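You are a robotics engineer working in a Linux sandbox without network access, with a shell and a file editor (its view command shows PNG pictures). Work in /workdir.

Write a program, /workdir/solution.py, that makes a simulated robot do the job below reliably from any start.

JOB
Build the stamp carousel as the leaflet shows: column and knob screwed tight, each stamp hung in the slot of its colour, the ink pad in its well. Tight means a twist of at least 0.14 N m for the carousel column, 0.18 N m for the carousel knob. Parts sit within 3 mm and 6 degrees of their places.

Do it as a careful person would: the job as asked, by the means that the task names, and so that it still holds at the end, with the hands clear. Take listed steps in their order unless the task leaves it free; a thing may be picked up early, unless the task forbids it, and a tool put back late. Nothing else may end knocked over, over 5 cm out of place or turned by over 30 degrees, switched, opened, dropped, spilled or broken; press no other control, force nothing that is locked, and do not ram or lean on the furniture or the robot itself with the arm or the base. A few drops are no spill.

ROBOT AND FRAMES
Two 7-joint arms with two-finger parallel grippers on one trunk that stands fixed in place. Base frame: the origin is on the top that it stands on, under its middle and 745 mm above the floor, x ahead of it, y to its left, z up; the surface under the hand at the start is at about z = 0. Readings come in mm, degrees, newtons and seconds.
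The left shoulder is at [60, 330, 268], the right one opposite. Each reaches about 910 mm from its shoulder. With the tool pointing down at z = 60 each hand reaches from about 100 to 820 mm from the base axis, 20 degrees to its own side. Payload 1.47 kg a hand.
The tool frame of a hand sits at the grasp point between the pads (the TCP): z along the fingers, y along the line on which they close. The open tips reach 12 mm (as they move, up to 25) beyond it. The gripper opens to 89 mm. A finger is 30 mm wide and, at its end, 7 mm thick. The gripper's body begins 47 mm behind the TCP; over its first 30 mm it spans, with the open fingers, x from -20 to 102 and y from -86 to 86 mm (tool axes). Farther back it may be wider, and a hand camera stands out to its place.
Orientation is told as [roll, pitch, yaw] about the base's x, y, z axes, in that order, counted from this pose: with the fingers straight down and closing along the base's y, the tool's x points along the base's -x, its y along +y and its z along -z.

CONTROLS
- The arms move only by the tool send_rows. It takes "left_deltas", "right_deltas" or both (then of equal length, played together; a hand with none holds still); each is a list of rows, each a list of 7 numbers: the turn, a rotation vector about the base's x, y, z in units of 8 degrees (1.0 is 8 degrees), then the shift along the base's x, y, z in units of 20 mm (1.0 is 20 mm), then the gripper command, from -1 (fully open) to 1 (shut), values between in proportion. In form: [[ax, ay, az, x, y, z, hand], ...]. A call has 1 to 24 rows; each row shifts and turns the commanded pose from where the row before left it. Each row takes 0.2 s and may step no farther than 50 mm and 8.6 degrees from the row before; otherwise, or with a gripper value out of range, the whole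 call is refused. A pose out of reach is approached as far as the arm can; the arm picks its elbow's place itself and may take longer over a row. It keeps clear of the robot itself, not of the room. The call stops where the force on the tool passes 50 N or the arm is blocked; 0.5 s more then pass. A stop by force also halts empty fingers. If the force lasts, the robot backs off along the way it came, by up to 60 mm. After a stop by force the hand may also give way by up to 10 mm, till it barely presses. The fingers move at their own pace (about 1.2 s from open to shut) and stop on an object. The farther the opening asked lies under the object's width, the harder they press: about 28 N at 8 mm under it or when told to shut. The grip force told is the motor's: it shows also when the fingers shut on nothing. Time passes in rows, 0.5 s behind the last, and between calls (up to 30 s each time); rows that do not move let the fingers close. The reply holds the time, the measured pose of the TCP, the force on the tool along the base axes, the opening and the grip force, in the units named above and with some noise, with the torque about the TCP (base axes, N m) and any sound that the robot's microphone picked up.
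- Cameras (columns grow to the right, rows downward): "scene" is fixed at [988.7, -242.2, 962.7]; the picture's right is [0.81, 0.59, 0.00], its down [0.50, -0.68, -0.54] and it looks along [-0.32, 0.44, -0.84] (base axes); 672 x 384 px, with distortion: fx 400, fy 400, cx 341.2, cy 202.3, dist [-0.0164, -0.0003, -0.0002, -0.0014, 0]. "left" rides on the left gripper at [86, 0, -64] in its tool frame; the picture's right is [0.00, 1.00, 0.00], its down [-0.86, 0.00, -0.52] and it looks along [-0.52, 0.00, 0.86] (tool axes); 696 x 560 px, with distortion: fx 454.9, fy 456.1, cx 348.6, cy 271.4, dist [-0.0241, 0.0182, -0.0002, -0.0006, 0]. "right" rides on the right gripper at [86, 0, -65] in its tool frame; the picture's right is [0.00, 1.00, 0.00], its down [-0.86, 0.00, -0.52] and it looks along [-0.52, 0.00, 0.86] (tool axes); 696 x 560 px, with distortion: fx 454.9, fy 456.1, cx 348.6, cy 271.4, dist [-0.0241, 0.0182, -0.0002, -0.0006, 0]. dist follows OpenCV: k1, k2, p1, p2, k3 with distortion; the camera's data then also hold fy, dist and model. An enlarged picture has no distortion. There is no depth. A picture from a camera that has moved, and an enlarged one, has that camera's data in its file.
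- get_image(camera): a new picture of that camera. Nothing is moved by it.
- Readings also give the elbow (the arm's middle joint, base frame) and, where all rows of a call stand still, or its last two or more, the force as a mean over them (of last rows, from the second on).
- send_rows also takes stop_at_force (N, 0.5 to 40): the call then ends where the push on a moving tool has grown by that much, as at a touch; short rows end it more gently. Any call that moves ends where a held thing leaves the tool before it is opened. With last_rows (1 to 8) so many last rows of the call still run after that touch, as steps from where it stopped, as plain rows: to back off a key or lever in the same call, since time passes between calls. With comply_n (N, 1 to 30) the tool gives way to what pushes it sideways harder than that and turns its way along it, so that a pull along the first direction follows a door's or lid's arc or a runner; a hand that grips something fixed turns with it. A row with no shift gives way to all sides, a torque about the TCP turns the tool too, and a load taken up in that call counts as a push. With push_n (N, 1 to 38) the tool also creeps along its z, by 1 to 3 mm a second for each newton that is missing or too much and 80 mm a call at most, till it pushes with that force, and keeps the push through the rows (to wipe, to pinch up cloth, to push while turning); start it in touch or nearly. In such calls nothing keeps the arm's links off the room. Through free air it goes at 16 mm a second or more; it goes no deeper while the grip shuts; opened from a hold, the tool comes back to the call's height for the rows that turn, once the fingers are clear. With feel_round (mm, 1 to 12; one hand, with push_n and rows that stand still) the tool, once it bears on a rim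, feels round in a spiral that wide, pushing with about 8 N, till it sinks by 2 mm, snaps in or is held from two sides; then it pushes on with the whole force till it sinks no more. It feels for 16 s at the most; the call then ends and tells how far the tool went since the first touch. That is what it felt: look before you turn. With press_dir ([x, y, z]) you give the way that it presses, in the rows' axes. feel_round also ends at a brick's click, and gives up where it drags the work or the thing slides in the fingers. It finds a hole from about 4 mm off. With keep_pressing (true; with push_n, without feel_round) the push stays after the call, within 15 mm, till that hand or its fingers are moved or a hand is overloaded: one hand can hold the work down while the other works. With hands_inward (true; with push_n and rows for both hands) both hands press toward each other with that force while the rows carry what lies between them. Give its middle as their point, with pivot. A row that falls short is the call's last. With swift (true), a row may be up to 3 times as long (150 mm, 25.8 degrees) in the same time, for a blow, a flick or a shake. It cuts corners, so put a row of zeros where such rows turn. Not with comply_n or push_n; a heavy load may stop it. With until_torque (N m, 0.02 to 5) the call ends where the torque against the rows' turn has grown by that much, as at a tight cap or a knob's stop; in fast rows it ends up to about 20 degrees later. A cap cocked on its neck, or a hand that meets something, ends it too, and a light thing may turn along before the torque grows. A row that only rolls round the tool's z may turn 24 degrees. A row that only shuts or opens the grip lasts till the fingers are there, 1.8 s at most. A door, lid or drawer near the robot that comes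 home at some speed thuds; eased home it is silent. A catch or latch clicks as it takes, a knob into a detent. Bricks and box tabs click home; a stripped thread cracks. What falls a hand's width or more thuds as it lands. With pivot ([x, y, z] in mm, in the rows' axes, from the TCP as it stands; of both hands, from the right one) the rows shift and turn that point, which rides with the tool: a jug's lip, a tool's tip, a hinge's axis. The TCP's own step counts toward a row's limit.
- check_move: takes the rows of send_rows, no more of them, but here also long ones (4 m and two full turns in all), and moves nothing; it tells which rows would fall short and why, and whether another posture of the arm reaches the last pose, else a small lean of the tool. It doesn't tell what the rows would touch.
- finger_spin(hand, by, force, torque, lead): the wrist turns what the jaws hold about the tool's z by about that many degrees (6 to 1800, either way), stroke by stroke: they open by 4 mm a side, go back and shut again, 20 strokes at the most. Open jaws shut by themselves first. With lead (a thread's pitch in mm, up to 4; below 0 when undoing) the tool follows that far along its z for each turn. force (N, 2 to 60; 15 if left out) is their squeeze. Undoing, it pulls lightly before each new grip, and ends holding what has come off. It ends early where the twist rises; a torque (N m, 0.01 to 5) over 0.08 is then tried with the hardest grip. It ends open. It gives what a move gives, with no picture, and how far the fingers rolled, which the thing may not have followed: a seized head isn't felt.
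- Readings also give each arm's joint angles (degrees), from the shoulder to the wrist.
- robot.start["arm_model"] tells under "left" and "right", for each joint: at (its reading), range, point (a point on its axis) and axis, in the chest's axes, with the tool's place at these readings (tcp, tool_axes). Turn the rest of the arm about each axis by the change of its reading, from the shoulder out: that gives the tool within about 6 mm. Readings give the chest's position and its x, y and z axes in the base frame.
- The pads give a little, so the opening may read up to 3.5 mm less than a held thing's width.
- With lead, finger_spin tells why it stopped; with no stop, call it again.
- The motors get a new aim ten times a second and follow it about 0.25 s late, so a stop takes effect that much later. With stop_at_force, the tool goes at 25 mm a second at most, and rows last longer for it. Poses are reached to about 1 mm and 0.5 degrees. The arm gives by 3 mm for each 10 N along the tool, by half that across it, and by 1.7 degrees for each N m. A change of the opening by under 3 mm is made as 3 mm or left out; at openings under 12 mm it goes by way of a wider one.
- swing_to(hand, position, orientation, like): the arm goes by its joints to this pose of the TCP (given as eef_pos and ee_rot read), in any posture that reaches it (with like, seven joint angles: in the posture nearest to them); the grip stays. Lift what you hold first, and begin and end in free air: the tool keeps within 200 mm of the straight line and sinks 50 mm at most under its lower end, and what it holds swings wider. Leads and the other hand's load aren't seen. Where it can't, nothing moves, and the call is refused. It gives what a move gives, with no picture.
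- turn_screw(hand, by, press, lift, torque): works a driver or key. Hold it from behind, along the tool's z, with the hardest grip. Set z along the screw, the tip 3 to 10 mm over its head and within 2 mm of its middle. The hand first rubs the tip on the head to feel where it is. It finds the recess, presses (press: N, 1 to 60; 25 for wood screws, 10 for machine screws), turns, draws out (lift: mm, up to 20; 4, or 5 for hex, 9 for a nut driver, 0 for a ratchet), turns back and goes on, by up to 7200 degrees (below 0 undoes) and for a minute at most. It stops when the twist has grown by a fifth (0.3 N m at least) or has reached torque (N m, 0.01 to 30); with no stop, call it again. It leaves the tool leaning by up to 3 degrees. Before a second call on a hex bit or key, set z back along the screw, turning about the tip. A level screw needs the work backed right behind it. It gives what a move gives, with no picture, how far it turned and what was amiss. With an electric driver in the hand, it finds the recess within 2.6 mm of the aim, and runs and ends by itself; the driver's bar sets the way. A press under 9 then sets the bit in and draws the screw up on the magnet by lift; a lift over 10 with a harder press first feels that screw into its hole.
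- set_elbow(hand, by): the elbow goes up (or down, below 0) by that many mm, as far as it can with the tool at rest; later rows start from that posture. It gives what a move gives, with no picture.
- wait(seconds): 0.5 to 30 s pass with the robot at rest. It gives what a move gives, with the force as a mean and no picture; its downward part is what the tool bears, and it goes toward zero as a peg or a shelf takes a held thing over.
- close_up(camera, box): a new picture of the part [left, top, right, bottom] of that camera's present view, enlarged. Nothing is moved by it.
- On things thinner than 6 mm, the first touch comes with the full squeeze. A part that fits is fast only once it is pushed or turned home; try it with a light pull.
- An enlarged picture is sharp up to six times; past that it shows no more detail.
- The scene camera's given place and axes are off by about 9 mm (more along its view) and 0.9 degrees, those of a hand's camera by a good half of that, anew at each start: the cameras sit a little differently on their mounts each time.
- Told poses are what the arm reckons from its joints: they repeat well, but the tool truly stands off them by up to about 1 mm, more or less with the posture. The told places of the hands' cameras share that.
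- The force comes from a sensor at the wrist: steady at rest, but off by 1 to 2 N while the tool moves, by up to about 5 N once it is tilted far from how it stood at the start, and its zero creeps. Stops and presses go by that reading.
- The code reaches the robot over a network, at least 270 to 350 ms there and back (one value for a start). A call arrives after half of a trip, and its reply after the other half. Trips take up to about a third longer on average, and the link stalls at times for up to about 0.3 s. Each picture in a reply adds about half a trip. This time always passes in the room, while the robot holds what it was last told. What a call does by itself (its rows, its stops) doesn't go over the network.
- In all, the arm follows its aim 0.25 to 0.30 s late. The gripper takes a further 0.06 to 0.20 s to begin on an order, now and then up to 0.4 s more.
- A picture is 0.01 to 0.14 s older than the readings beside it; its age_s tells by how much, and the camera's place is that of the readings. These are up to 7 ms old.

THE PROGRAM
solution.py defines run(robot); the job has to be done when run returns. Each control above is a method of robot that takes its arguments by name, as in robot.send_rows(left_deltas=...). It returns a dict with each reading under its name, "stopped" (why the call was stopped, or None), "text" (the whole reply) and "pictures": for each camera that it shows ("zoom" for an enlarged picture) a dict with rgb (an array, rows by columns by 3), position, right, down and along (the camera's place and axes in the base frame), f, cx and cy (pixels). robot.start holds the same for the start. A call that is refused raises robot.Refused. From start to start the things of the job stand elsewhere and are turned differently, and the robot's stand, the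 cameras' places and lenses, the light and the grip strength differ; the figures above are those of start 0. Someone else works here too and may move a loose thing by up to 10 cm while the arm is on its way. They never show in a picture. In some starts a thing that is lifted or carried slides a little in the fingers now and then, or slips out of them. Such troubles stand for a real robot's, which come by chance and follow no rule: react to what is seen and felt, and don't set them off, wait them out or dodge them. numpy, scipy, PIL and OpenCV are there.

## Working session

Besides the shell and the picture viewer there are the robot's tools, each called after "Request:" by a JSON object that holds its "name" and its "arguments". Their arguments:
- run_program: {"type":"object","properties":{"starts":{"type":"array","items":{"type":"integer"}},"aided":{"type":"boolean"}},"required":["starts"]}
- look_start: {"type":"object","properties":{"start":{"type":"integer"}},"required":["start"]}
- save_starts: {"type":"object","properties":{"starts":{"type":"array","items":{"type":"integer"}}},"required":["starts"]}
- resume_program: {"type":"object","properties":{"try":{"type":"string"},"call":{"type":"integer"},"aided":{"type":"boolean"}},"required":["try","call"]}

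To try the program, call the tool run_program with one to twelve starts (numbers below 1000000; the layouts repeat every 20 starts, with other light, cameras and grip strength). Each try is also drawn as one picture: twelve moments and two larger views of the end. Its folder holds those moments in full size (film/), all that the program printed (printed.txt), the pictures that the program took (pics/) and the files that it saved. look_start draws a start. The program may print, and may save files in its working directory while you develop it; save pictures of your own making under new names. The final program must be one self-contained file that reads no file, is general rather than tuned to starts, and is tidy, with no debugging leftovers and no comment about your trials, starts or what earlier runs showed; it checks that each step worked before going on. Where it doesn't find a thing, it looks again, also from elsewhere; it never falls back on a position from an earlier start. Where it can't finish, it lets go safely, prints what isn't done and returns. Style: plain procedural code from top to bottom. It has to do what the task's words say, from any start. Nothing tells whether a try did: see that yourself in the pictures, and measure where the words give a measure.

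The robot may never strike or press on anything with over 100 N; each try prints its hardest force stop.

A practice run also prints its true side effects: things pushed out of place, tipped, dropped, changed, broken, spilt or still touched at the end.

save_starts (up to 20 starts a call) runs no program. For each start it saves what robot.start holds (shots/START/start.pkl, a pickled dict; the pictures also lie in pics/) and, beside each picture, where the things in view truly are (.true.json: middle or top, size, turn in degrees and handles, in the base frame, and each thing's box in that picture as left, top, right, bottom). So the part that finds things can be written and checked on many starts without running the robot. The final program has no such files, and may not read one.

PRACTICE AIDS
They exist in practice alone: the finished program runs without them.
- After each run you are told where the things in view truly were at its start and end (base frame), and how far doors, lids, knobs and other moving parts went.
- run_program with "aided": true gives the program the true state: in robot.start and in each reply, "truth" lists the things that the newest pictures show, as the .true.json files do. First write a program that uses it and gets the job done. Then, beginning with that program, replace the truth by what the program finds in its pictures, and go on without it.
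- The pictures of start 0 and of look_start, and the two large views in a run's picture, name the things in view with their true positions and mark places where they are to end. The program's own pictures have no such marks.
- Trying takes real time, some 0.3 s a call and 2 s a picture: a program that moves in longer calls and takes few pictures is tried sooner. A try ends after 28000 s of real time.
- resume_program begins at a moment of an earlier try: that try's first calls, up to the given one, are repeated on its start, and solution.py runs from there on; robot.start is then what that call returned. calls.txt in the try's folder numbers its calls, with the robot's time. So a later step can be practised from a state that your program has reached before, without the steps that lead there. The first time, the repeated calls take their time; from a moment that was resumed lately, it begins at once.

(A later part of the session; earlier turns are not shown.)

```bash
cd /workdir && cat dev/p3.py
```

```text
# ---------------------------------------------------------------- colours

# Hue from, hue to, least and greatest saturation, least and greatest brightness.
SHADES = {
    "red": (-10, 11, 0.58, 1, 50, 999), "orange": (12, 31, 0.72, 1, 70, 999),
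    "yellow": (37, 58, 0.72, 1, 70, 999), "green": (100, 150, 0.42, 1, 35, 999),
    "teal": (158, 198, 0.47, 1, 35, 999), "blue": (206, 248, 0.42, 1, 20, 999),
    "purple": (252, 298, 0.38, 1, 35, 999), "pink": (318, 356, 0.28, 0.7, 75, 999),
    "brass": (20, 54, 0.7, 1, 45, 999), "steel": (0, 360, 0, 0.26, 70, 999),
    "wood": (16, 42, 0.3, 0.85, 40, 999), "slate": (44, 260, 0, 0.42, 10, 85),
    "cream": (22, 52, 0.12, 0.5, 55, 999), "paper": (0, 360, 0, 0.32, 90, 999),
}
# What a thing is first seen by: a shade, where that is on it, its least and greatest length, and least width.
MARKS = {
    "base": [("slate", (0, 0, BASE_TOP), 235, 330, 94)],
    "column": [("steel", (0, 0, 110), 4, 45, 1.6), ("steel", (0, 0, 49.6), 8, 30, 3.2),
               ("steel", (0, 0, 51), 80, 135, 8), ("steel", (0, 0, 58), 80, 135, 8)],
    "ring": [("brass", (0, 0, 4), 22, 48, 6)],
    "wheel": [("teal", (0, 33, PLATE_TOP), 18, 45, 7.2), ("pink", (-23, -23, PLATE_TOP), 18, 45, 7.2)],
    "sleeve": [("brass", (0, 0, 8), 15, 45, 6)],
    "dish": [("hole", (0, 0, 4), 3, 11, 1.2)],
    "knob": [("brass", (0, 0, 23), 20, 65, 8)],
    "stamp": [(None, (0, 0, 49), 15, 50, 6)],
    "pad": [("blue", (0, 0, PAD_TOP), 45, 95, 18), ("blue", (0, 0, 3), 70, 105, 28),
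            ("blue", (-25, 0, 7), 68, 100, 8), ("blue", (-8, 0, 3), 68, 110, 18)],
}
# How things rest, as (tilt, height of what they rest on): as laid out, and after a fall.
USUAL_RESTS = {"base": [(0, 0)], "ring": [(0, 6), (0, 17)], "dish": [(0, 0), (0, 8)]}
OTHER_RESTS = {"column": [(90, 4), (90, 16)], "sleeve": [(90, 8), (35, 6), (0, 18)],
               "ring": [(25, 6), (50, 6), (90, 4), (90, 18)],
               "pad": [(180, 4), (90, 4), (0, 18), (180, 18)],
               "dish": [(11, 0), (0, 18), (180, 4), (180, 18), (90, 4)],
               "knob": [(180, 4), (180, 18), (70, 6), (94, 6), (0, 18)],
               "stamp": [(94, 6), (94, 18), (47, 2), (0, 18), (180, 8)]}
SURE_SCORES = {"stamp": 0.5, "column": 0.55, "knob": 0.95}  # below these, the other ways to rest are tried too
LEVELS = (0.0, BOARD_TOP, 17.3)  # what things rest on: the table, a board, the ring's supports or the base
CLUTTER_TOP = 32.0  # the height allowed for at the edge of whatever else stands on the table
GRID = np.moveaxis(np.mgrid[220.0:830.0:2.0, -400.0:880.0:2.0], 0, -1)  # the table within reach


def shade_mask(view, shade):
    """The pixels of a shade; a hole is whatever is small and much darker than what lies round it."""
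    if "shades" not in view:
        hsv = cv2.cvtColor(cv2.GaussianBlur(view["rgb"].astype(np.float32) / GRADES, (0, 0), 0.8), cv2.COLOR_RGB2HSV)
        masks = {"hole": hsv[..., 2] < 0.72 * cv2.morphologyEx(hsv[..., 2], cv2.MORPH_CLOSE, np.ones((19, 19)))}
        for name, bounds in SHADES.items():
            least, most = np.array(bounds, float).reshape(3, 2).T
            masks[name] = cv2.inRange(hsv, least, most) | cv2.inRange(hsv, least + [360, 0, 0], most + [360, 0, 0])
        view["shades"] = {name: np.packbits(mask, axis=1) for name, mask in masks.items()}
    return np.unpackbits(view["shades"][shade], axis=1, count=view["rgb"].shape[1])


def painted_parts(thing, view):
    """The thing's parts of a sure shade, as (shade, convex pieces)."""
    kind = thing["kind"]
    if kind == "base":
        return [("slate", [prism(rectangle(0, BASE_HALF), 0, BASE_TOP)])]
    if kind == "pad":
        label, tin = prism(rectangle(0, LABEL_HALF), PAD_TOP, PAD_TOP), prism(rectangle(0, TIN_HALF), 0, LID_RIM)
        return [("blue", [label if unit(view["place"] - thing["pos"]) @ thing["rot"][:, 2] > 0.45 else tin])]
    if kind == "wheel":
        return [(colour, [prism(wheel_patch(slot), PLATE_TOP, PLATE_TOP)]) for slot, colour in enumerate(COLOURS)]
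    if kind == "stamp":
        return [(thing["name"].split()[0], pieces(kind)[-1:])]
    return [({"column": "steel", "dish": "cream"}.get(kind, "brass"), pieces(kind))]


def silhouette(view, thing, convex_pieces):
    mask = np.zeros(view["rgb"].shape[:2], np.uint8)
    place, axes = camera_of(view)
    for corners in convex_pieces:
        corners = thing["pos"] + corners @ thing["rot"].T
        corners = corners[(corners - place) @ axes[2] > 15.0]
        if len(corners):
            cv2.fillConvexPoly(mask, cv2.convexHull((project(view, corners) * 4).astype(np.int32)), 1, shift=2)
    return mask


def grown(mask, pixels):
    return cv2.dilate(mask, np.ones((2 * int(pixels) + 1,) * 2, np.uint8))


def colour_match(thing, view):
    """How well the thing's painted parts fill patches of their shade (1 at best)."""
    scores = []
    for shade, convex_pieces in painted_parts(thing, view):
        inside = silhouette(view, thing, convex_pieces)
        left, top, width, height = cv2.boundingRect(inside)
        rim = int(4.0 / pixel_size(view, thing["pos"])) + 1
        box = np.s_[max(top - rim, 0):top + height + rim, max(left - rim, 0):left + width + rim]
        inside, seen = inside[box], shade_mask(view, shade)[box]
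        around = grown(inside, rim) - inside
        if shade == "steel" and tilt_of(thing) < 45.0:  # upright steel mirrors the table
            scores.append(0.75 - 0.75 * (seen & around).sum() / (1.0 + around.sum()))
        else:
            scores.append((inside & seen).sum() / (1.0 + inside.sum() + (seen & around).sum()))
    return float(np.mean(scores))


# ---------------------------------------------------------------- finding things

def from_above(view, image, height):
    """The image as it falls on the table's grid at this height."""
    pixels = project(view, np.dstack([GRID, np.full(GRID.shape[:2], height)]))
    return cv2.remap(image, pixels.astype(np.float32), None, cv2.INTER_LINEAR)


def covered(view, names):
    """The pixels that the fingers and the named things take up."""
    pos, rot = view["tool"]
    mask = silhouette(view, {"pos": pos, "rot": rot},
                      [prism(rectangle(middle[:2], half[:2]), middle[2] - half[2], middle[2] + half[2])
                       for middle, half in zip(*hand_boxes(view["opening"]))][:8])
    for name in names:
        mask |= silhouette(view, things[name], pieces(things[name]["kind"]))
    return grown(mask, 3)


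def sightings(view, shade, shortest, longest, narrowest, height, taken):
    """Patches of a shade and size outside the taken pixels, as (pixel, bearing of the long side)."""
    mask = cv2.morphologyEx(shade_mask(view, shade) & (1 - taken), cv2.MORPH_CLOSE, np.ones((3, 3)))
    mask = cv2.morphologyEx(mask, cv2.MORPH_OPEN, np.ones((3, 3) if longest < 200 else (9, 9)))
    found = []
    for contour in cv2.findContours(mask, cv2.RETR_EXTERNAL, cv2.CHAIN_APPROX_SIMPLE)[0]:
        outline = np.array([point_at_height(view, p[0], height)[:2] for p in cv2.convexHull(contour)])
        middle, sides, angle = cv2.minAreaRect(outline.astype(np.float32))
        if shortest <= max(sides) <= longest and min(sides) > narrowest:
            found.append((project(view, np.array([*middle, height])), angle + 90.0 * (sides[1] > sides[0])))
    return found


def all_rests(name):
    return USUAL_RESTS.get(name, [(0, 4)]) + OTHER_RESTS.get(name.split()[-1], [])


def on_open_table(point):
    """Whether a point is on the table's grid and not behind the leaflet's lower edge."""
    if "leaflet" in things:
        ahead, across, _ = (point - things["leaflet"]["pos"]) @ things["leaflet"]["rot"]
        if ahead < -8.0 and abs(across) < LEAFLET_HALF:
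            return False
    return (GRID[0, 0] < point[:2]).all() and (point[:2] < GRID[-1, -1]).all()


def guesses(name, view, rests):
    """For each patch in the view, the poses at rest in which the thing would explain it."""
    kind = name.split()[-1]
    taken = covered(view, [other for other in others_than(name) if kind != "column" or other == "leaflet"])
    for shade, mark, *size in MARKS[kind]:
        level = mark[2] if size[0] < 80 else BASE_TOP
        for pixel, angle in sightings(view, shade or name.split()[0], *size, level, taken):
            if not on_open_table(point_at_height(view, pixel, 15.0)):
                continue
            all_round = angle + np.arange(0, 360, 15)
            level_yaws = {"base": [angle, angle + 180], "pad": [angle + 90], "wheel": all_round}.get(kind, [0])
            if name == "base" and name in things:  # a push does not turn it end for end
                level_yaws = [yaw for yaw in level_yaws if heading(yaw) @ things[name]["rot"][:, 0] >= 0.0]
            group = []
            for tilt, ground in rests:
                for yaw in all_round if tilt % 180 else level_yaws:
                    rot = turn(UP * yaw) @ turn([0, tilt, 0])
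                    height = ground - lowest(new_thing(name, np.zeros(3), rot)) + (rot @ mark)[2]
                    group.append(new_thing(name, point_at_height(view, pixel, height) - rot @ mark, rot))
            if group:
                yield group


def shows(view, thing):
    """Whether the view holds the whole thing, with little in front of it."""
    corners = corners_of(thing)
    if not in_picture(view, project(view, corners)).all() or hidden_by_fingers(view, corners).mean() > 0.2:
        return False
    inside = silhouette(view, thing, pieces(thing["kind"]))
    return (inside & covered(view, others_than(thing["name"]))).sum() < 0.3 * inside.sum()


def others_than(name):
    """The things whose places are sure and that may hide this one."""
    return [other for other in things if name != "base" and other not in (name, "base", *state["doubtful"])]


def may_lean(thing):
    return thing["kind"] in ("wheel", "dish", "pad") or 15.0 < tilt_of(thing) < 165.0


def fit_flat(thing, views, reaches, spread, **options):
    """Fits a thing that can only slide and turn on what it stands on."""
    return fit(thing, views, reaches, (spread, spread, 1e-3), (1e-3, 1e-3, spread / 4.0), **options)


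def settle(thing, views, reaches, rise=4.0, lean=None):
    """Fits a thing that rests on the table or a board; returns it with a score (1 at best)."""
    lean = lean or (6.0 if may_lean(thing) else 0.4)
    if thing["kind"] == "base":  # a camera that is not yet calibrated misjudges its height and tilt
        thing, match = fit(dict(thing, pos=flat(thing["pos"])), views, (20, 12, 6, 3, 1.5), (20, 20, 12), (0.7, 0.7, 5))
        thing = new_thing("base", flat(thing["pos"]), turn(UP * bearing(thing["rot"][:, 0])))
    else:
        thing, match = fit(thing, views, reaches, (6, 6, rise), (lean, lean, 8))
    if lowest(thing) < -1.5:
        sight = middle_of(thing) - camera_of(views[0])[0]
        thing = moved(thing, -sight * lowest(thing) / sight[2])
        thing, match = fit(thing, views, reaches[-2:], (6, 6, 0.05), (lean, lean, 8))
    if thing["kind"] != "base":
        match *= on_open_table(middle_of(thing)) * min(
            in_picture(views[0], project(views[0], corners_of(thing))).mean() / 0.75, 1.0)
    afloat = max(lowest(thing) - BASE_TOP - 3.0, 0.0)
    askew = abs(tilt_of(thing) - resting_tilt(thing))
    tint = np.mean([colour_match(thing, view) for view in views])
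    return thing, match * (0.25 + tint) - 0.05 * afloat - 0.005 * askew


def by_score(result):
    return result[1]


def resting_tilt(thing):
    return min((tilt for tilt, _ in all_rests(thing["name"])), key=lambda tilt: abs(tilt - tilt_of(thing)))


def grounded(thing, view, expected):
    """The thing as it most likely rests: at its usual tilt, and moved along the line of sight onto a surface."""
    tilt, usual = tilt_of(thing), resting_tilt(thing)
    if abs(usual - tilt) < (25.0 if 60 < usual < 120 else 2.5):
        thing = moved(thing, turned=unit(np.cross(UP, thing["rot"][:, 2])) * (usual - tilt), about=middle_of(thing))
    height = (2.0 * lowest(thing) + expected) / 3.0 - 2.0 * (2.5 < tilt < 20.0)
    level = min(LEVELS, key=lambda level: abs(level - height))
    sight = middle_of(thing) - camera_of(view)[0]
    return moved(thing, sight * (level - lowest(thing)) / sight[2])


def polish(thing, views, reaches=(3, 1.5), rise=4.0, enough=0.75):
    """Settles the thing again from nearby poses, as long as that gives a better score."""
    expected, best, last = lowest(thing), settle(thing, views, reaches, rise), -1.0
    while last + 0.03 < best[1] < enough:
        thing, last = best
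        mark = thing["pos"] + thing["rot"] @ MARKS[thing["kind"]][0][1]
        sight = unit(mark - camera_of(views[0])[0])
        starts = [moved(thing, by=sight * rise * step) for step in (-2.2, -1.1, 1.1, 2.2) if rise > 1.0]
        if may_lean(thing):
            starts += [moved(thing, turned=axis * 7.0, about=mark) for axis in (*np.eye(3), *-np.eye(3))]
        best = max([best] + [settle(start, views, reaches, rise) for start in starts], key=by_score)
    if rise > 1.0:
        thing, score = settle(grounded(best[0], views[0], expected), views, reaches[-2:], 1e-3, 1e-3)
        if score > best[1] - 0.15:
            return thing, max(score, best[1])
    return best


def best_pose(name, views, rests):
    """The pose of this thing that the views bear out best, with its score."""
    rough = []
    for view in views:
        for group in guesses(name, view, rests):
            tints = [colour_match(guess, view) for guess in group]
            group = [settle(guess, [view], (4, 2.5), 0.1) for guess, tint in zip(group, tints)
                     if tint > max(0.3, max(tints) - 0.25)]
            rough += [(*polish(thing, [view], rise=0.1, enough=0.6), view)
                      for thing, score in sorted(group, key=by_score)[-3:] if score > 0.2]
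    best = (None, 0.0)
    for thing, score, view in sorted(rough, key=by_score, reverse=True)[:4]:
        if score > best[1] - 0.1:
            near = [view] + sorted((v for v in views if v is not view and shows(v, thing)),
                                   key=lambda v: pixel_size(v, thing["pos"]))[:2]
            thing, score = polish(thing, near, enough=0.9)
            astray = max(np.linalg.norm(thing["pos"] - things.get(name, thing)["pos"]) - 150.0, 0.0)
            refuted = sum(np.linalg.norm(thing["pos"] - pos) < 20.0 for pos in state["refuted"].get(name, []))
            best = max(best, (thing, score - min(astray / 2000.0, 0.1) - 0.12 * refuted), key=by_score)
    return best


def accept(thing):
    """Takes a newly found pose as true; what is built on the base goes with the base."""
    note("found", thing, against_truth(thing))  #DBG
    if thing["name"] == "base":
        for name in state["placed"]:
            things[name] = in_room(relative(things[name], things["base"]["pos"], things["base"]["rot"]),
                                   thing["pos"], thing["rot"])
    things[thing["name"]] = thing
    state["doubtful"].discard(thing["name"])


def distrust(thing):
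    """Takes note that a thing is to be sought again, and rather elsewhere than at this pose."""
    state["refuted"].setdefault(thing["name"], []).append(thing["pos"])
    state["doubtful"].add(thing["name"])


def find(names, views, least=0.4):
    """Finds these things in the views, the clearest first; returns the names of those not found."""
    found = {}
    for name in names:
        found[name] = best_pose(name, views, USUAL_RESTS.get(name, [(0, 4)]))
        if found[name][1] > SURE_SCORES.get(name.split()[-1], 0.7):
            note("score", found[name][1])  #DBG
            accept(found.pop(name)[0])
    for name in found:
        rests = OTHER_RESTS.get(name.split()[-1], [])
        thing, score = best_pose(name, views, rests)
        found[name] = max(found[name], (thing, score - 0.05), key=by_score)
    while found and max(found.values(), key=by_score)[1] > least:
        name = max(found, key=lambda name: found[name][1])
        note("score", found[name][1])  #DBG
        accept(found.pop(name)[0])
        for other, (thing, _) in found.items():
            if thing and np.linalg.norm(middle_of(thing) - middle_of(things[name])) < 20.0:
                found[other] = best_pose(other, views, all_rests(other))
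    if found: note("not found", list(found.items()))  #DBG
    return list(found)


def find_leaflet(views):
    """Finds the leaflet by its lower edge, where its paper meets the table."""
    seen, paper = 1e-3, 0.0
    for view in views:
        free = 1 - covered(view, things)
        seen = seen + from_above(view, free.astype(np.float32), 0.0)
        paper = paper + from_above(view, (free & shade_mask(view, "paper")).astype(np.float32), 0.0)
    best = (0.3, None)
    for yaw in range(-30, 31, 2):
        ahead, across = np.einsum("ij,ikl->jkl", turn(UP * yaw)[:2, :2], np.mgrid[-130:131:2, -220:221:2])
        kernel = (np.abs(ahead) < 12.0) * (np.abs(across) < LEAFLET_HALF) * -np.sign(ahead)
        answer = cv2.filter2D(paper / seen, -1, kernel / (kernel > 0).sum(), borderType=cv2.BORDER_CONSTANT)
        if answer.max() > best[0]:
            best = (answer.max(), new_thing("leaflet", [*GRID.reshape(-1, 2)[answer.argmax()], 0.0], turn(UP * yaw)))
    if best[1]:
        things["leaflet"] = fit(best[1], views, (12, 6, 3, 1.5), (5, 15, 0.01), (0.01, 0.01, 2))[0]
        note("leaflet", best, things["leaflet"])  #DBG


# ---------------------------------------------------------------- the table's map

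def map_ground(view):
    """Adds to the map where the view shows the table, where that is bare, and where it has a step."""
    free = (1 - covered(view, things)).astype(np.float32)
    level = cv2.GaussianBlur(np.log(view["rgb"].sum(2, np.float32) / GRADES + 30.0), (0, 0), 1.3)
    slope = np.hypot(cv2.Sobel(level, -1, 1, 0), cv2.Sobel(level, -1, 0, 1)) / 8.0
    wood = free * shade_mask(view, "wood")
    state["ground"] = state["ground"] + np.dstack([
        from_above(view, free, CLUTTER_TOP - 8.0), from_above(view, wood, CLUTTER_TOP - 8.0),
        from_above(view, wood, BOARD_TOP), from_above(view, wood * np.minimum(slope, 0.03), BOARD_TOP)])


def review(view):
    """Checks that the loose things in the view are where they were, and seeks those that are not."""
    for name, thing in things.items():
        if name not in ("base", "leaflet", *state["placed"]) and shows(view, thing):
            if polish(thing, [view], enough=0.4)[1] < 0.36:
                note("doubt", thing, polish(thing, [view], enough=0.4), against_truth(thing))  #DBG
                state["doubtful"].add(name)
    find(sorted(state["doubtful"] - {"base"}), [view], least=0.5)
    map_ground(view)
```

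```bash
cd /workdir && cat dev/p5.py
```

```text
# ---------------------------------------------------------------- looking round

LOOKOUTS = [("left", (540, 340, 330), -90), ("left", (550, 500, 320), 90), ("left", (540, 700, 320), -90),
            ("left", (560, 0, 300), -90), ("right", (540, -260, 300), 90), ("left", (540, 160, 330), 90),
            ("left", (600, 540, 300), 180), ("right", (620, -120, 300), 180), ("left", (620, 260, 300), 180)]


def look_from(hand, pos, yaw):
    if not state["held"]:
        state["jaws"][hand] = FULL_OPENING
    travel(hand, np.array(pos, float), tool_rot(yaw))
    return look(hand)


def viewpoint(hand, point, roll, height, side=0.0):
    """A position and yaw from which the hand's camera, at this roll of the wrist, sees a point."""
    yaw = bearing(point - SHOULDER[hand]) - 180.0 + roll
    pos = point + tool_rot(yaw) @ [0.4 * (height + 64.0) - 86.0, side, -height]
    return drawn_in(hand, pos, 0.0, 630.0 - 0.6 * max(pos[2] - 220.0, 0.0)), yaw


def hand_for(point):
    return min(SHOULDER, key=lambda hand: np.linalg.norm(point - SHOULDER[hand]) - 100.0 * (hand == "left"))


def locate(name):
    """Looks for a thing whose place is not sure: round where it last was, then all over the table."""
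    if name in things and name not in state["doubtful"]:
        return things[name]
    state["doubtful"].add(name)
    lookouts, views = LOOKOUTS, []
    if name in things:
        last = middle_of(things[name])
        near = [(hand_for(last), *viewpoint(hand_for(last), last, roll, 280.0)) for roll in (70.0, -70.0)]
        lookouts = near + sorted(LOOKOUTS, key=lambda lookout: np.linalg.norm(lookout[1] - last))
    for lookout in lookouts:
        views.append(look_from(*lookout))
        review(views[-1])
        if name not in state["doubtful"] or not find([name], views[-3:], least=0.5):
            return things[name]
    if find([name], views, least=0.33):
        raise Trouble(f"the {name} is nowhere to be seen")
    return things[name]


def calibrate(hand, name, stations):
    """Learns how the hand's camera sits on its mount, from views all round a thing."""
    for _ in range(3):
        thing = locate(name)
        views = [look_from(hand, *viewpoint(hand, middle_of(thing), *station)) for station in stations]
        for start in (thing, moved(thing, turned=UP * 180.0, about=middle_of(thing)))[:1 + (name == "base")]:
            fitted, match = fit_flat(start, views, (20, 12, 8, 4, 2, 1), 20.0, calibrate=hand)
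            note("calibrated", hand, fitted, match, state["mount"][hand], against_truth(fitted))  #DBG
            if match > 0.77:
                accept(fitted)
                return views
            state["mount"][hand] = np.zeros(6)
        state["doubtful"].add(name)
    raise Trouble(f"the {hand} camera's views of the {name} do not agree")


def survey():
    """Calibrates both cameras, finds the parts and maps the table."""
    for hand in SHOULDER:
        shift(hand, UP * max(320.0 - tool_pose(hand)[0][2], 0.0))
    views = [look_from(*LOOKOUTS[0])]
    find(["base"], views)
    views += calibrate("left", "base", [(140, 270, 60), (47, 190, 60), (-46, 270, -60), (-139, 190, -60)])
    views += [look_from(*lookout) for lookout in LOOKOUTS[1:4]]
    find_leaflet(views)
    find(["wheel"], views[-1:])
    views += calibrate("right", "wheel", [(-110, 230), (0, 170), (110, 230)])
    views.append(look_from(*LOOKOUTS[4]))
    missing = find([name for name in ("pad", *STAMPS, *STACK) if name not in things], views[5:] + views[1:5:2])
    for lookout in LOOKOUTS[5:]:
        if missing:
            views.append(look_from(*lookout))
            missing = find(missing, views[-1:], least=0.5)
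    state["ground"][:] = 0.0
    for view in views:
        map_ground(view)


# ---------------------------------------------------------------- gripping

# Where a part can be held: (from height, to height, width, how far the fingertips go past the middle).
END_TO_END = {"sleeve": (3, 13, 16, 6), "knob": (11, 21, 31.6, 8), "stamp": (25, 35, 59.5, 8)}
HOLDS = {"column": [(55, 95, 11.6, 13), (20, 48, 21.6, 8)], "ring": [(0, 8, 30, 3)], "wheel": [(6, 28, 24, 8)],
         "sleeve": [(0, 16, 20, 5), END_TO_END["sleeve"]], "dish": [(0, 14, 58, 4)],
         "knob": [(20, 31, 27.4, 8.5), (0, 20, 13.2, 7), END_TO_END["knob"]],
         "stamp": [(38, 59, 22, 7.5), (3, 13, 27.8, 5), END_TO_END["stamp"]],
         "pad": [(0, 20, 77, -2), (0, 20, 51, -2)]}
HOVER, LIFT, SPARE = 90.0, 75.0, 14.0  # spare: how much wider than a part the fingers are opened


def overlap(thing, hold, pos, rot):
    """How much of the line along which the pads would touch the thing lies on them."""
    low, high, width, _ = hold
    line = (thing["pos"] + np.arange(low + 0.5, high)[:, None] * thing["rot"][:, 2] - pos) @ rot
    return int(((np.abs(line[:, 0]) < 13.0) & (line[:, 2] < tip_length(width) - 2.0)).sum())


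def surroundings(thing):
    """The obstacles round a thing, what the fingertips must stay above, and the table's roughness."""
    under = [name for name in things if name == "base" and lowest(thing) > BASE_TOP - 5.0]
    maps = obstacles(without=[thing["name"], *under])
    own_tops = tops_of([] if thing["kind"] == "pad" else [thing])
    return maps, np.maximum(np.maximum(maps[..., 0] - 0.8, own_tops), lowest(thing)), roughness()


def closing_lines(thing, hold):
    """The directions along which the fingers can close on a thing for this hold."""
    axis = thing["rot"][:, 2]
    if thing["kind"] == "pad":
        line = thing["rot"][:, int(hold[2] > 60.0)]
    elif hold in END_TO_END.values():
        line = axis
    elif abs(axis[2]) > 0.85:
        return [unit(heading(angle) - (heading(angle) @ axis) * axis) for angle in range(0, 360, 15)]
    else:
        line = unit(np.cross(axis, UP))
    return [line, -line]


def grasp_pose(thing, hold, closing, lean):
    """The tool's pose that closes on a thing along about this direction, leaning about it."""
    (low, high, width, depth), axis = hold, thing["rot"][:, 2]
    across = max(closing_lines(thing, hold), key=lambda line: line @ closing)
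    if abs(axis[2]) > 0.85:
        down = -axis * np.sign(axis[2])
    else:
        down, depth = -UP, max(depth, 8.0 if width < 40.0 else 3.0)
    along = turn(across * lean) @ unit(down - (down @ across) * across)
    return (on_axis(thing, (low + high) / 2) + along * (depth - tip_length(width)),
            np.column_stack([np.cross(across, along), across, along]))


def as_held(thing, hand, hold, pos, rot):
    """The thing in the tool's frame; of a plain tube, the end that faces the hand counts as its top."""
    if thing["kind"] in ("ring", "sleeve") and thing["rot"][:, 2] @ rot[:, 2] > 0.0:
        thing = moved(thing, turned=thing["rot"][:, 0] * 180.0, about=middle_of(thing))
    return dict(relative(thing, pos, rot), hand=hand, hold=hold, tries=0)


def make_grasp(thing, hand, hold, closing, lean, around):
    """A grasp with its cost, shifted and raised until the fingertips are clear; after a miss, also of edges."""
    (pos, rot), (maps, floor, rough), width = grasp_pose(thing, hold, closing, lean), around, hold[2]
    along, opening, misses = rot[:, 2], min(width + SPARE, FULL_OPENING), state["failed"].get(thing["name"], [])
    fingers = np.vstack([pos + along * (tip_length(width) - tip_length(gap)) + hand_points(round(gap))[0] @ rot.T
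                         for gap in (width + 10.0, opening)])
    tips = fingers[fingers[:, 2] < fingers[:, 2].min() + 7.0]
    slides = (0.0, 7.0, -7.0) + (12.0, -12.0) * bool(60.0 < tilt_of(thing) < 120.0)
    offsets = [aside + UP * max((floor[cells(fingers + aside)] + 1.0 - fingers[:, 2]).max(), 0.0)
               for aside in np.outer(slides, unit(flat(rot[:, 0])))]
    offset = min(offsets, key=lambda by: np.linalg.norm(by) + 5000.0 * len(misses) * rough[cells(tips + by)].mean()
                 + IMPOSSIBLE * (overlap(thing, hold, pos + by, rot) < 4))
    pos, fingers = pos + offset, fingers + offset
    low_tips = fingers[fingers[:, 2] < lowest(thing) + 12.0]
    contact = overlap(thing, hold, pos, rot)
    across, _, ahead = corners_of(relative(thing, pos, rot)).T
    pokes_palm = ((ahead < -42.0) & (np.abs(across) < 62.0)).any()
    cost = IMPOSSIBLE if contact < 4 or pokes_palm else pose_cost(
        hand, [pos, pos - along * HOVER / 3, pos - along * HOVER, pos + UP * LIFT], rot, opening, maps)
    cost += (0.3 * max(7 - contact, 0) + 2.0 * HOLDS[thing["kind"]].index(hold) + 0.04 * abs(lean)
             + 4.0 * abs(rot[2, 1]) + 60.0 * rough[cells(low_tips)].max(initial=0.0)
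             + 3.0 * sum(np.linalg.norm(turn_vector(rot @ missed.T)) % 180.0 < 35.0 for missed in misses))
    return {"hand": hand, "hold": hold, "lean": lean, "pos": pos, "rot": rot, "cost": cost,
            "held": as_held(thing, hand, hold, pos, rot)}


def grasps(thing, hands, holds, leans):
    """The possible grasps of a thing, the easiest first."""
    around = surroundings(thing)
    hands = [hand for hand in hands if np.linalg.norm(flat(thing["pos"] - SHOULDER[hand])) < 860.0]
    found = [make_grasp(thing, hand, hold, closing, lean, around) for hold in holds for hand in hands
             for closing in closing_lines(thing, hold) if abs(closing[2]) < 0.6 for lean in leans]
    return sorted((grasp for grasp in found if grasp["cost"] < IMPOSSIBLE), key=lambda grasp: grasp["cost"])


def size_of(thing):
    return np.linalg.norm(corners_of(thing) - middle_of(thing), axis=1).max()


def approach(grasp):
    """Hovers before a grasp and looks; returns it corrected, or None if the thing is not as thought."""
    hand, name = grasp["hand"], grasp["held"]["name"]
    before = things[name]
    state["jaws"][hand] = min(grasp["hold"][2] + SPARE, FULL_OPENING)
    travel(hand, grasp["pos"] - grasp["rot"][:, 2] * HOVER, grasp["rot"])
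    wide = look(hand)
    review(wide)
    thing = things[name]
    if np.linalg.norm(middle_of(thing) - middle_of(before)) > 15.0:
        return None
    close = [look(hand, middle_of(thing), size_of(thing) + 10.0)]
    thing, score = polish(thing, close, (3, 1.5, 0.7), enough=0.65)
    if score < 0.95:
        rival = best_pose(name, [wide], all_rests(name))[0] or thing
        thing, score = max((thing, score), polish(rival, close, (3, 1.5, 0.7), enough=0.65), key=by_score)
    note("seen", thing, score, "was", before, against_truth(thing))  #DBG
    if score < (0.42 if name in state["refuted"] else 0.58):
        state["doubtful"].add(name)
        if find([name], [wide], least=0.5) or np.linalg.norm(things[name]["pos"] - before["pos"]) < 10.0:
            distrust(before)
        return None
    accept(thing)
    if angle_between(thing["rot"][:, 2], before["rot"][:, 2]) > 20.0:
        return None
    better = make_grasp(thing, hand, grasp["hold"], grasp["rot"][:, 1], grasp["lean"], surroundings(thing))
    return better if better["cost"] < grasp["cost"] + 4.0 else None


def close_in(hand, pos, rot, way=45.0):
    """Moves along the fingers into a pose, feeling the last of the way; returns how far it fell short."""
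    move(hand, pos - rot[:, 2] * way, rot)
    short = feel_along(hand, rot[:, 2] * way, force=5.0, step=4.0)
    if short:
        shift(hand, -rot[:, 2] * 2.0)
    return short


def grip(grasp):
    """Takes the thing with this grasp, and checks that it is between the fingers and nothing heavier with it."""
    hand, hold, name = grasp["hand"], grasp["hold"], grasp["held"]["name"]
    deeper = 3.0 * min(len(state["failed"].get(name, [])), 2)  # a part that was missed may lie lower than it looks
    unloaded = reading(hand, "wrist_force")[2]
    short = close_in(hand, grasp["pos"] + grasp["rot"][:, 2] * deeper, grasp["rot"])
    if overlap(things[name], hold, *tool_pose(hand)) >= 3 and -4.5 < set_jaws(hand, 0.0) - hold[2] < 2.5:
        note("gripped", name, short, reading(hand, "opening"), reading(hand, "grip_force"))  #DBG
        held = as_held(things[name], hand, hold, *tool_pose(hand))
        shift(hand, UP * 6.0)
        if unloaded - reading(hand, "wrist_force")[2] < 4.0:
            state["held"] = held
            del things[name]
            return
        shift(hand, -UP * 6.0, 2.0)
    note("missed", short, reading(hand, "opening"))  #DBG
    state["failed"].setdefault(name, []).append(grasp["rot"])
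    set_jaws(hand, hold[2] + SPARE)
    shift(hand, -grasp["rot"][:, 2] * (HOVER - short))
    raise Trouble(f"the fingers did not get hold of the {name}")


def held_thing():
    """The held part where it now is; it must still be between the fingers."""
    held = state["held"]
    if reading(held["hand"], "opening") < held["hold"][2] - 5.0:
        raise Trouble(f"the {held['name']} slipped out of the fingers")
    return in_room(held, *tool_pose(held["hand"]))


def measure_held(view, blockers=()):
    """Measures how the part now sits in the fingers, as it may have slid or swung; tells whether it is seen."""
    thing, (pos, rot) = held_thing(), view["tool"]
    height, length = np.mean(thing["hold"][:2]), 2.0 * size_of(thing)
    changes = [(slide, swung) for slide in (0, 4, 8, 13, 18, 24) for swung in (0, 7, -7, 14, -14, 24, -24)
               if slide < length / 3.0] + [(0, 180)] * (thing["kind"] == "knob")
    best, pinched = (thing, 0.0), on_axis(thing, height)
    for slide, swung in sorted(changes, key=lambda change: change[0] + min(abs(change[1]), 20) / 2.0):
        start = moved(moved(thing, -UP * slide), turned=rot[:, 1] * swung, about=pinched)
        fitted, match = fit(start, [view], (3, 1.5, 0.6), (3, 1, 2), (1, 5, 3), rot, blockers)
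        doubt = (0.008 * np.linalg.norm(on_axis(fitted, height) - pinched)
                 + 0.005 * angle_between(fitted["rot"][:, 2], thing["rot"][:, 2]))
        best = max(best, (fitted, match - min(doubt, 0.17)), key=by_score)
        if best[1] > 0.85:
            break
    note("held", relative(best[0], pos, rot), best[1], "was", state["held"], against_truth(best[0]))  #DBG
    if best[1] > 0.4:
        state["held"] = relative(best[0], pos, rot)
    return best[1] > 0.4


def let_go(spare=SPARE):
    thing = held_thing()
    set_jaws(thing["hand"], thing["hold"][2] + spare)
    state["held"] = None
    state["failed"].pop(thing["name"], None)
    things[thing["name"]] = new_thing(thing["name"], thing["pos"], thing["rot"])
    shift(thing["hand"], UP * 20.0, 7.0)
    shift(thing["hand"], UP * (LIFT - 20.0))


# ---------------------------------------------------------------- setting things down

def levelled(up, yaw):
    """The tool's orientation at this yaw in which a direction of its own frame points up."""
    return turn(UP * yaw) @ turn(swing(TOOL_DOWN @ up, UP)) @ TOOL_DOWN


def free_spots(hand, radius, maps, origin):
    """Clear and even spots on the table that the left hand reaches well, as (cost, point)."""
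    taken = (maps[..., 0] > 0.0).astype(np.float32)
    reach = {side: np.linalg.norm(GRID - SHOULDER[side][:2], axis=-1) for side in SHOULDER}
    cost = (300.0 * cv2.dilate(roughness(), disc(radius + 8.0)) + 300.0 * cv2.blur(roughness(), (int(radius) + 1,) * 2)
            + 0.015 * np.maximum(np.abs(reach["left"] - 520.0) - 50.0, 0.0) + 4.0 * cv2.blur(taken, (70, 70))
            + 0.003 * np.linalg.norm(GRID - origin[:2], axis=-1)
            + IMPOSSIBLE * (cv2.dilate(taken, disc(radius + 4.0)) + (reach["left"] > 670.0) + (reach[hand] > 690.0)))
    for point in state["bad spots"]:
        cost += 10.0 * (np.linalg.norm(GRID - point[:2], axis=-1) < 40.0)
    spots = []
    while len(spots) < 8 and cost.min() < IMPOSSIBLE:
        point = GRID.reshape(-1, 2)[cost.argmin()]
        spots.append((float(cost.min()), np.array([*point, 0.0])))
        cost[np.linalg.norm(GRID - point, axis=-1) < 35.0] = IMPOSSIBLE
    return spots


def resting_pose(held, rot, spot):
    """Where the tool stands when the held part touches the table at a spot, and the part there."""
    thing = in_room(held, np.zeros(3), rot)
    pos = spot - flat(middle_of(thing)) - UP * lowest(thing)
    return pos, moved(thing, pos)


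def resting_ways(held):
    """The ways to set the held part down, the best first: which direction of the tool's frame points up, and the cost.

    It may rest upright, on its side or head down. It may also be left aslant, to settle by itself:
    readily if it is flat, and otherwise only where nothing else will do.
    """
    axis = held["rot"][:, 2]
    hinge, slant = unit(swing(axis, -UP)), angle_between(axis, -UP)
    tilts = [(0.0, 0.0), (180.0, 60.0)]
    if held["kind"] not in ("ring", "wheel") and held["hold"] != HOLDS["pad"][1]:
        tilts.append((90.0, 12.0))
    tilts += [(tilt + by * np.sign(slant - tilt), cost + 30.0 + by / 2) for tilt, cost in tilts for by in (15, 30, 45)]
    if held["kind"] in ("ring", "dish", "pad") and 50.0 < slant < 82.0:
        tilts.append((slant - 40.0, 0.12 * (slant - 40.0)))
    ways, fingers = [(-UP, 80.0)], hand_points(round(held["hold"][2]))[0]
    for tilt, cost in tilts:
        up, lean = turn(hinge * tilt) @ axis, abs(tilt - slant)
        if lean < 63.0:
            rot = levelled(up, 0.0)
            tips = (resting_pose(held, rot, np.zeros(3))[0] + fingers @ rot.T)[:, 2].min()
            ways.append((up, cost + 0.04 * lean + 0.4 * max(lean - 50.0, 0.0)
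                         + 0.4 * max(1.0 - tips, 0.0) + 60.0 * (tips < -8.0)))
    return sorted(ways, key=by_score)


def raising_cost(thing, maps):
    """How hard it will be to grip a lying part so that the left hand can stand it up."""
    hold, across = HOLDS[thing["kind"]][0], np.cross(thing["rot"][:, 2], UP)
    poses = [grasp_pose(thing, hold, sign * across, sign * -45.0) for sign in (1, -1)]
    return min(pose_cost("left", [pos + UP * 8.0, pos - rot[:, 2] * HOVER], rot, hold[2] + SPARE, maps)
               for pos, rot in poses)


def plan_rest(held, origin, maps):
    """The best spot, not far from the origin, and turn of the tool for setting the held part down."""
    hand, opening, best = held["hand"], min(held["hold"][2] + SPARE, FULL_OPENING), {"cost": IMPOSSIBLE}
    for up, way_cost in resting_ways(held):
        if way_cost >= best["cost"]:
            break
        outline = corners_of(resting_pose(held, levelled(up, 0.0), np.zeros(3))[1])[:, :2]
        for spot_cost, spot in free_spots(hand, np.linalg.norm(outline, axis=1).max(), maps, origin):
            for yaw in range(0, 360, 20):
                rot = levelled(up, yaw)
                pos, thing = resting_pose(held, rot, spot)
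                cost = way_cost + spot_cost + pose_cost(hand, [pos, pos + UP * (BOARD_TOP + LIFT)], rot, opening, maps)
                if cost < best["cost"] and 45.0 < tilt_of(thing) < 135.0:
                    cost += min(raising_cost(thing, maps), 25.0)
                if cost < best["cost"]:
                    best = {"cost": cost, "rot": rot, "spot": spot, "thing": thing}
    return best


def set_down():
    """Sets the held part down gently on a free spot; where it touches too early, on another."""
    hand, name = state["held"]["hand"], state["held"]["name"]
    for attempt in range(5):
        plan = plan_rest(state["held"], held_thing()["pos"], obstacles())
        if plan["cost"] >= IMPOSSIBLE:
            break
        note("rest", plan["thing"], plan["cost"], yaw_and_lean(plan["rot"]))  #DBG
        travel(hand, resting_pose(state["held"], plan["rot"], plan["spot"])[0] + UP * (BOARD_TOP + LIFT), plan["rot"])
        seen = measure_held(look(hand, middle_of(held_thing()), size_of(held_thing()) + 12.0))
        amiss = swing(held_thing()["rot"][:, 2], plan["thing"]["rot"][:, 2])
        if np.linalg.norm(amiss) > 8.0:
            continue
        rot, height = turn(amiss) @ plan["rot"], 34.0 if seen else LIFT
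        move(hand, resting_pose(state["held"], rot, plan["spot"])[0] + UP * height, rot)
        touched = feel_along(hand, -UP * (height + 26.0), enough=BOARD_TOP + 28.0)
        note("touch", touched, held_thing(), reading(hand, "wrist_force"))  #DBG
        if touched and lowest(held_thing()) < BOARD_TOP + 9.0 * max(attempt, 1):
            state["tried"].discard(name)
            if not seen or 8.0 < tilt_of(held_thing()) % 90.0 < 82.0:
                state["doubtful"].add(name)
            return let_go()
        state["bad spots"].append(plan["spot"])
        shift(hand, UP * LIFT)
    raise Trouble(f"there is no place to set the {name} down")


def plan_relay(thing):
    """The grasp, of either hand, that best brings a part nearer or nearer to upright."""
    options = grasps(thing, SHOULDER, HOLDS[thing["kind"]], (0, -15, 15, -25, 25, -35, 35, -45, 45, -55, 55))
    options = [(grasp, grasp["cost"] + resting_ways(grasp["held"])[0][1]) for grasp in options]
    maps, tried, best = obstacles(without=[thing["name"]]), set(), (None, IMPOSSIBLE)
    for grasp, least_cost in sorted(options, key=by_score):
        key = (grasp["hand"], grasp["hold"], *np.round(grasp["held"]["rot"][:, 2], 1))
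        if key not in tried and len(tried) < 12 and least_cost < best[1] - 3.0:
            tried.add(key)
            rest = plan_rest(grasp["held"], thing["pos"], maps)
            best = min(best, (grasp, grasp["cost"] + rest["cost"]), key=by_score)
    return best[0]
```

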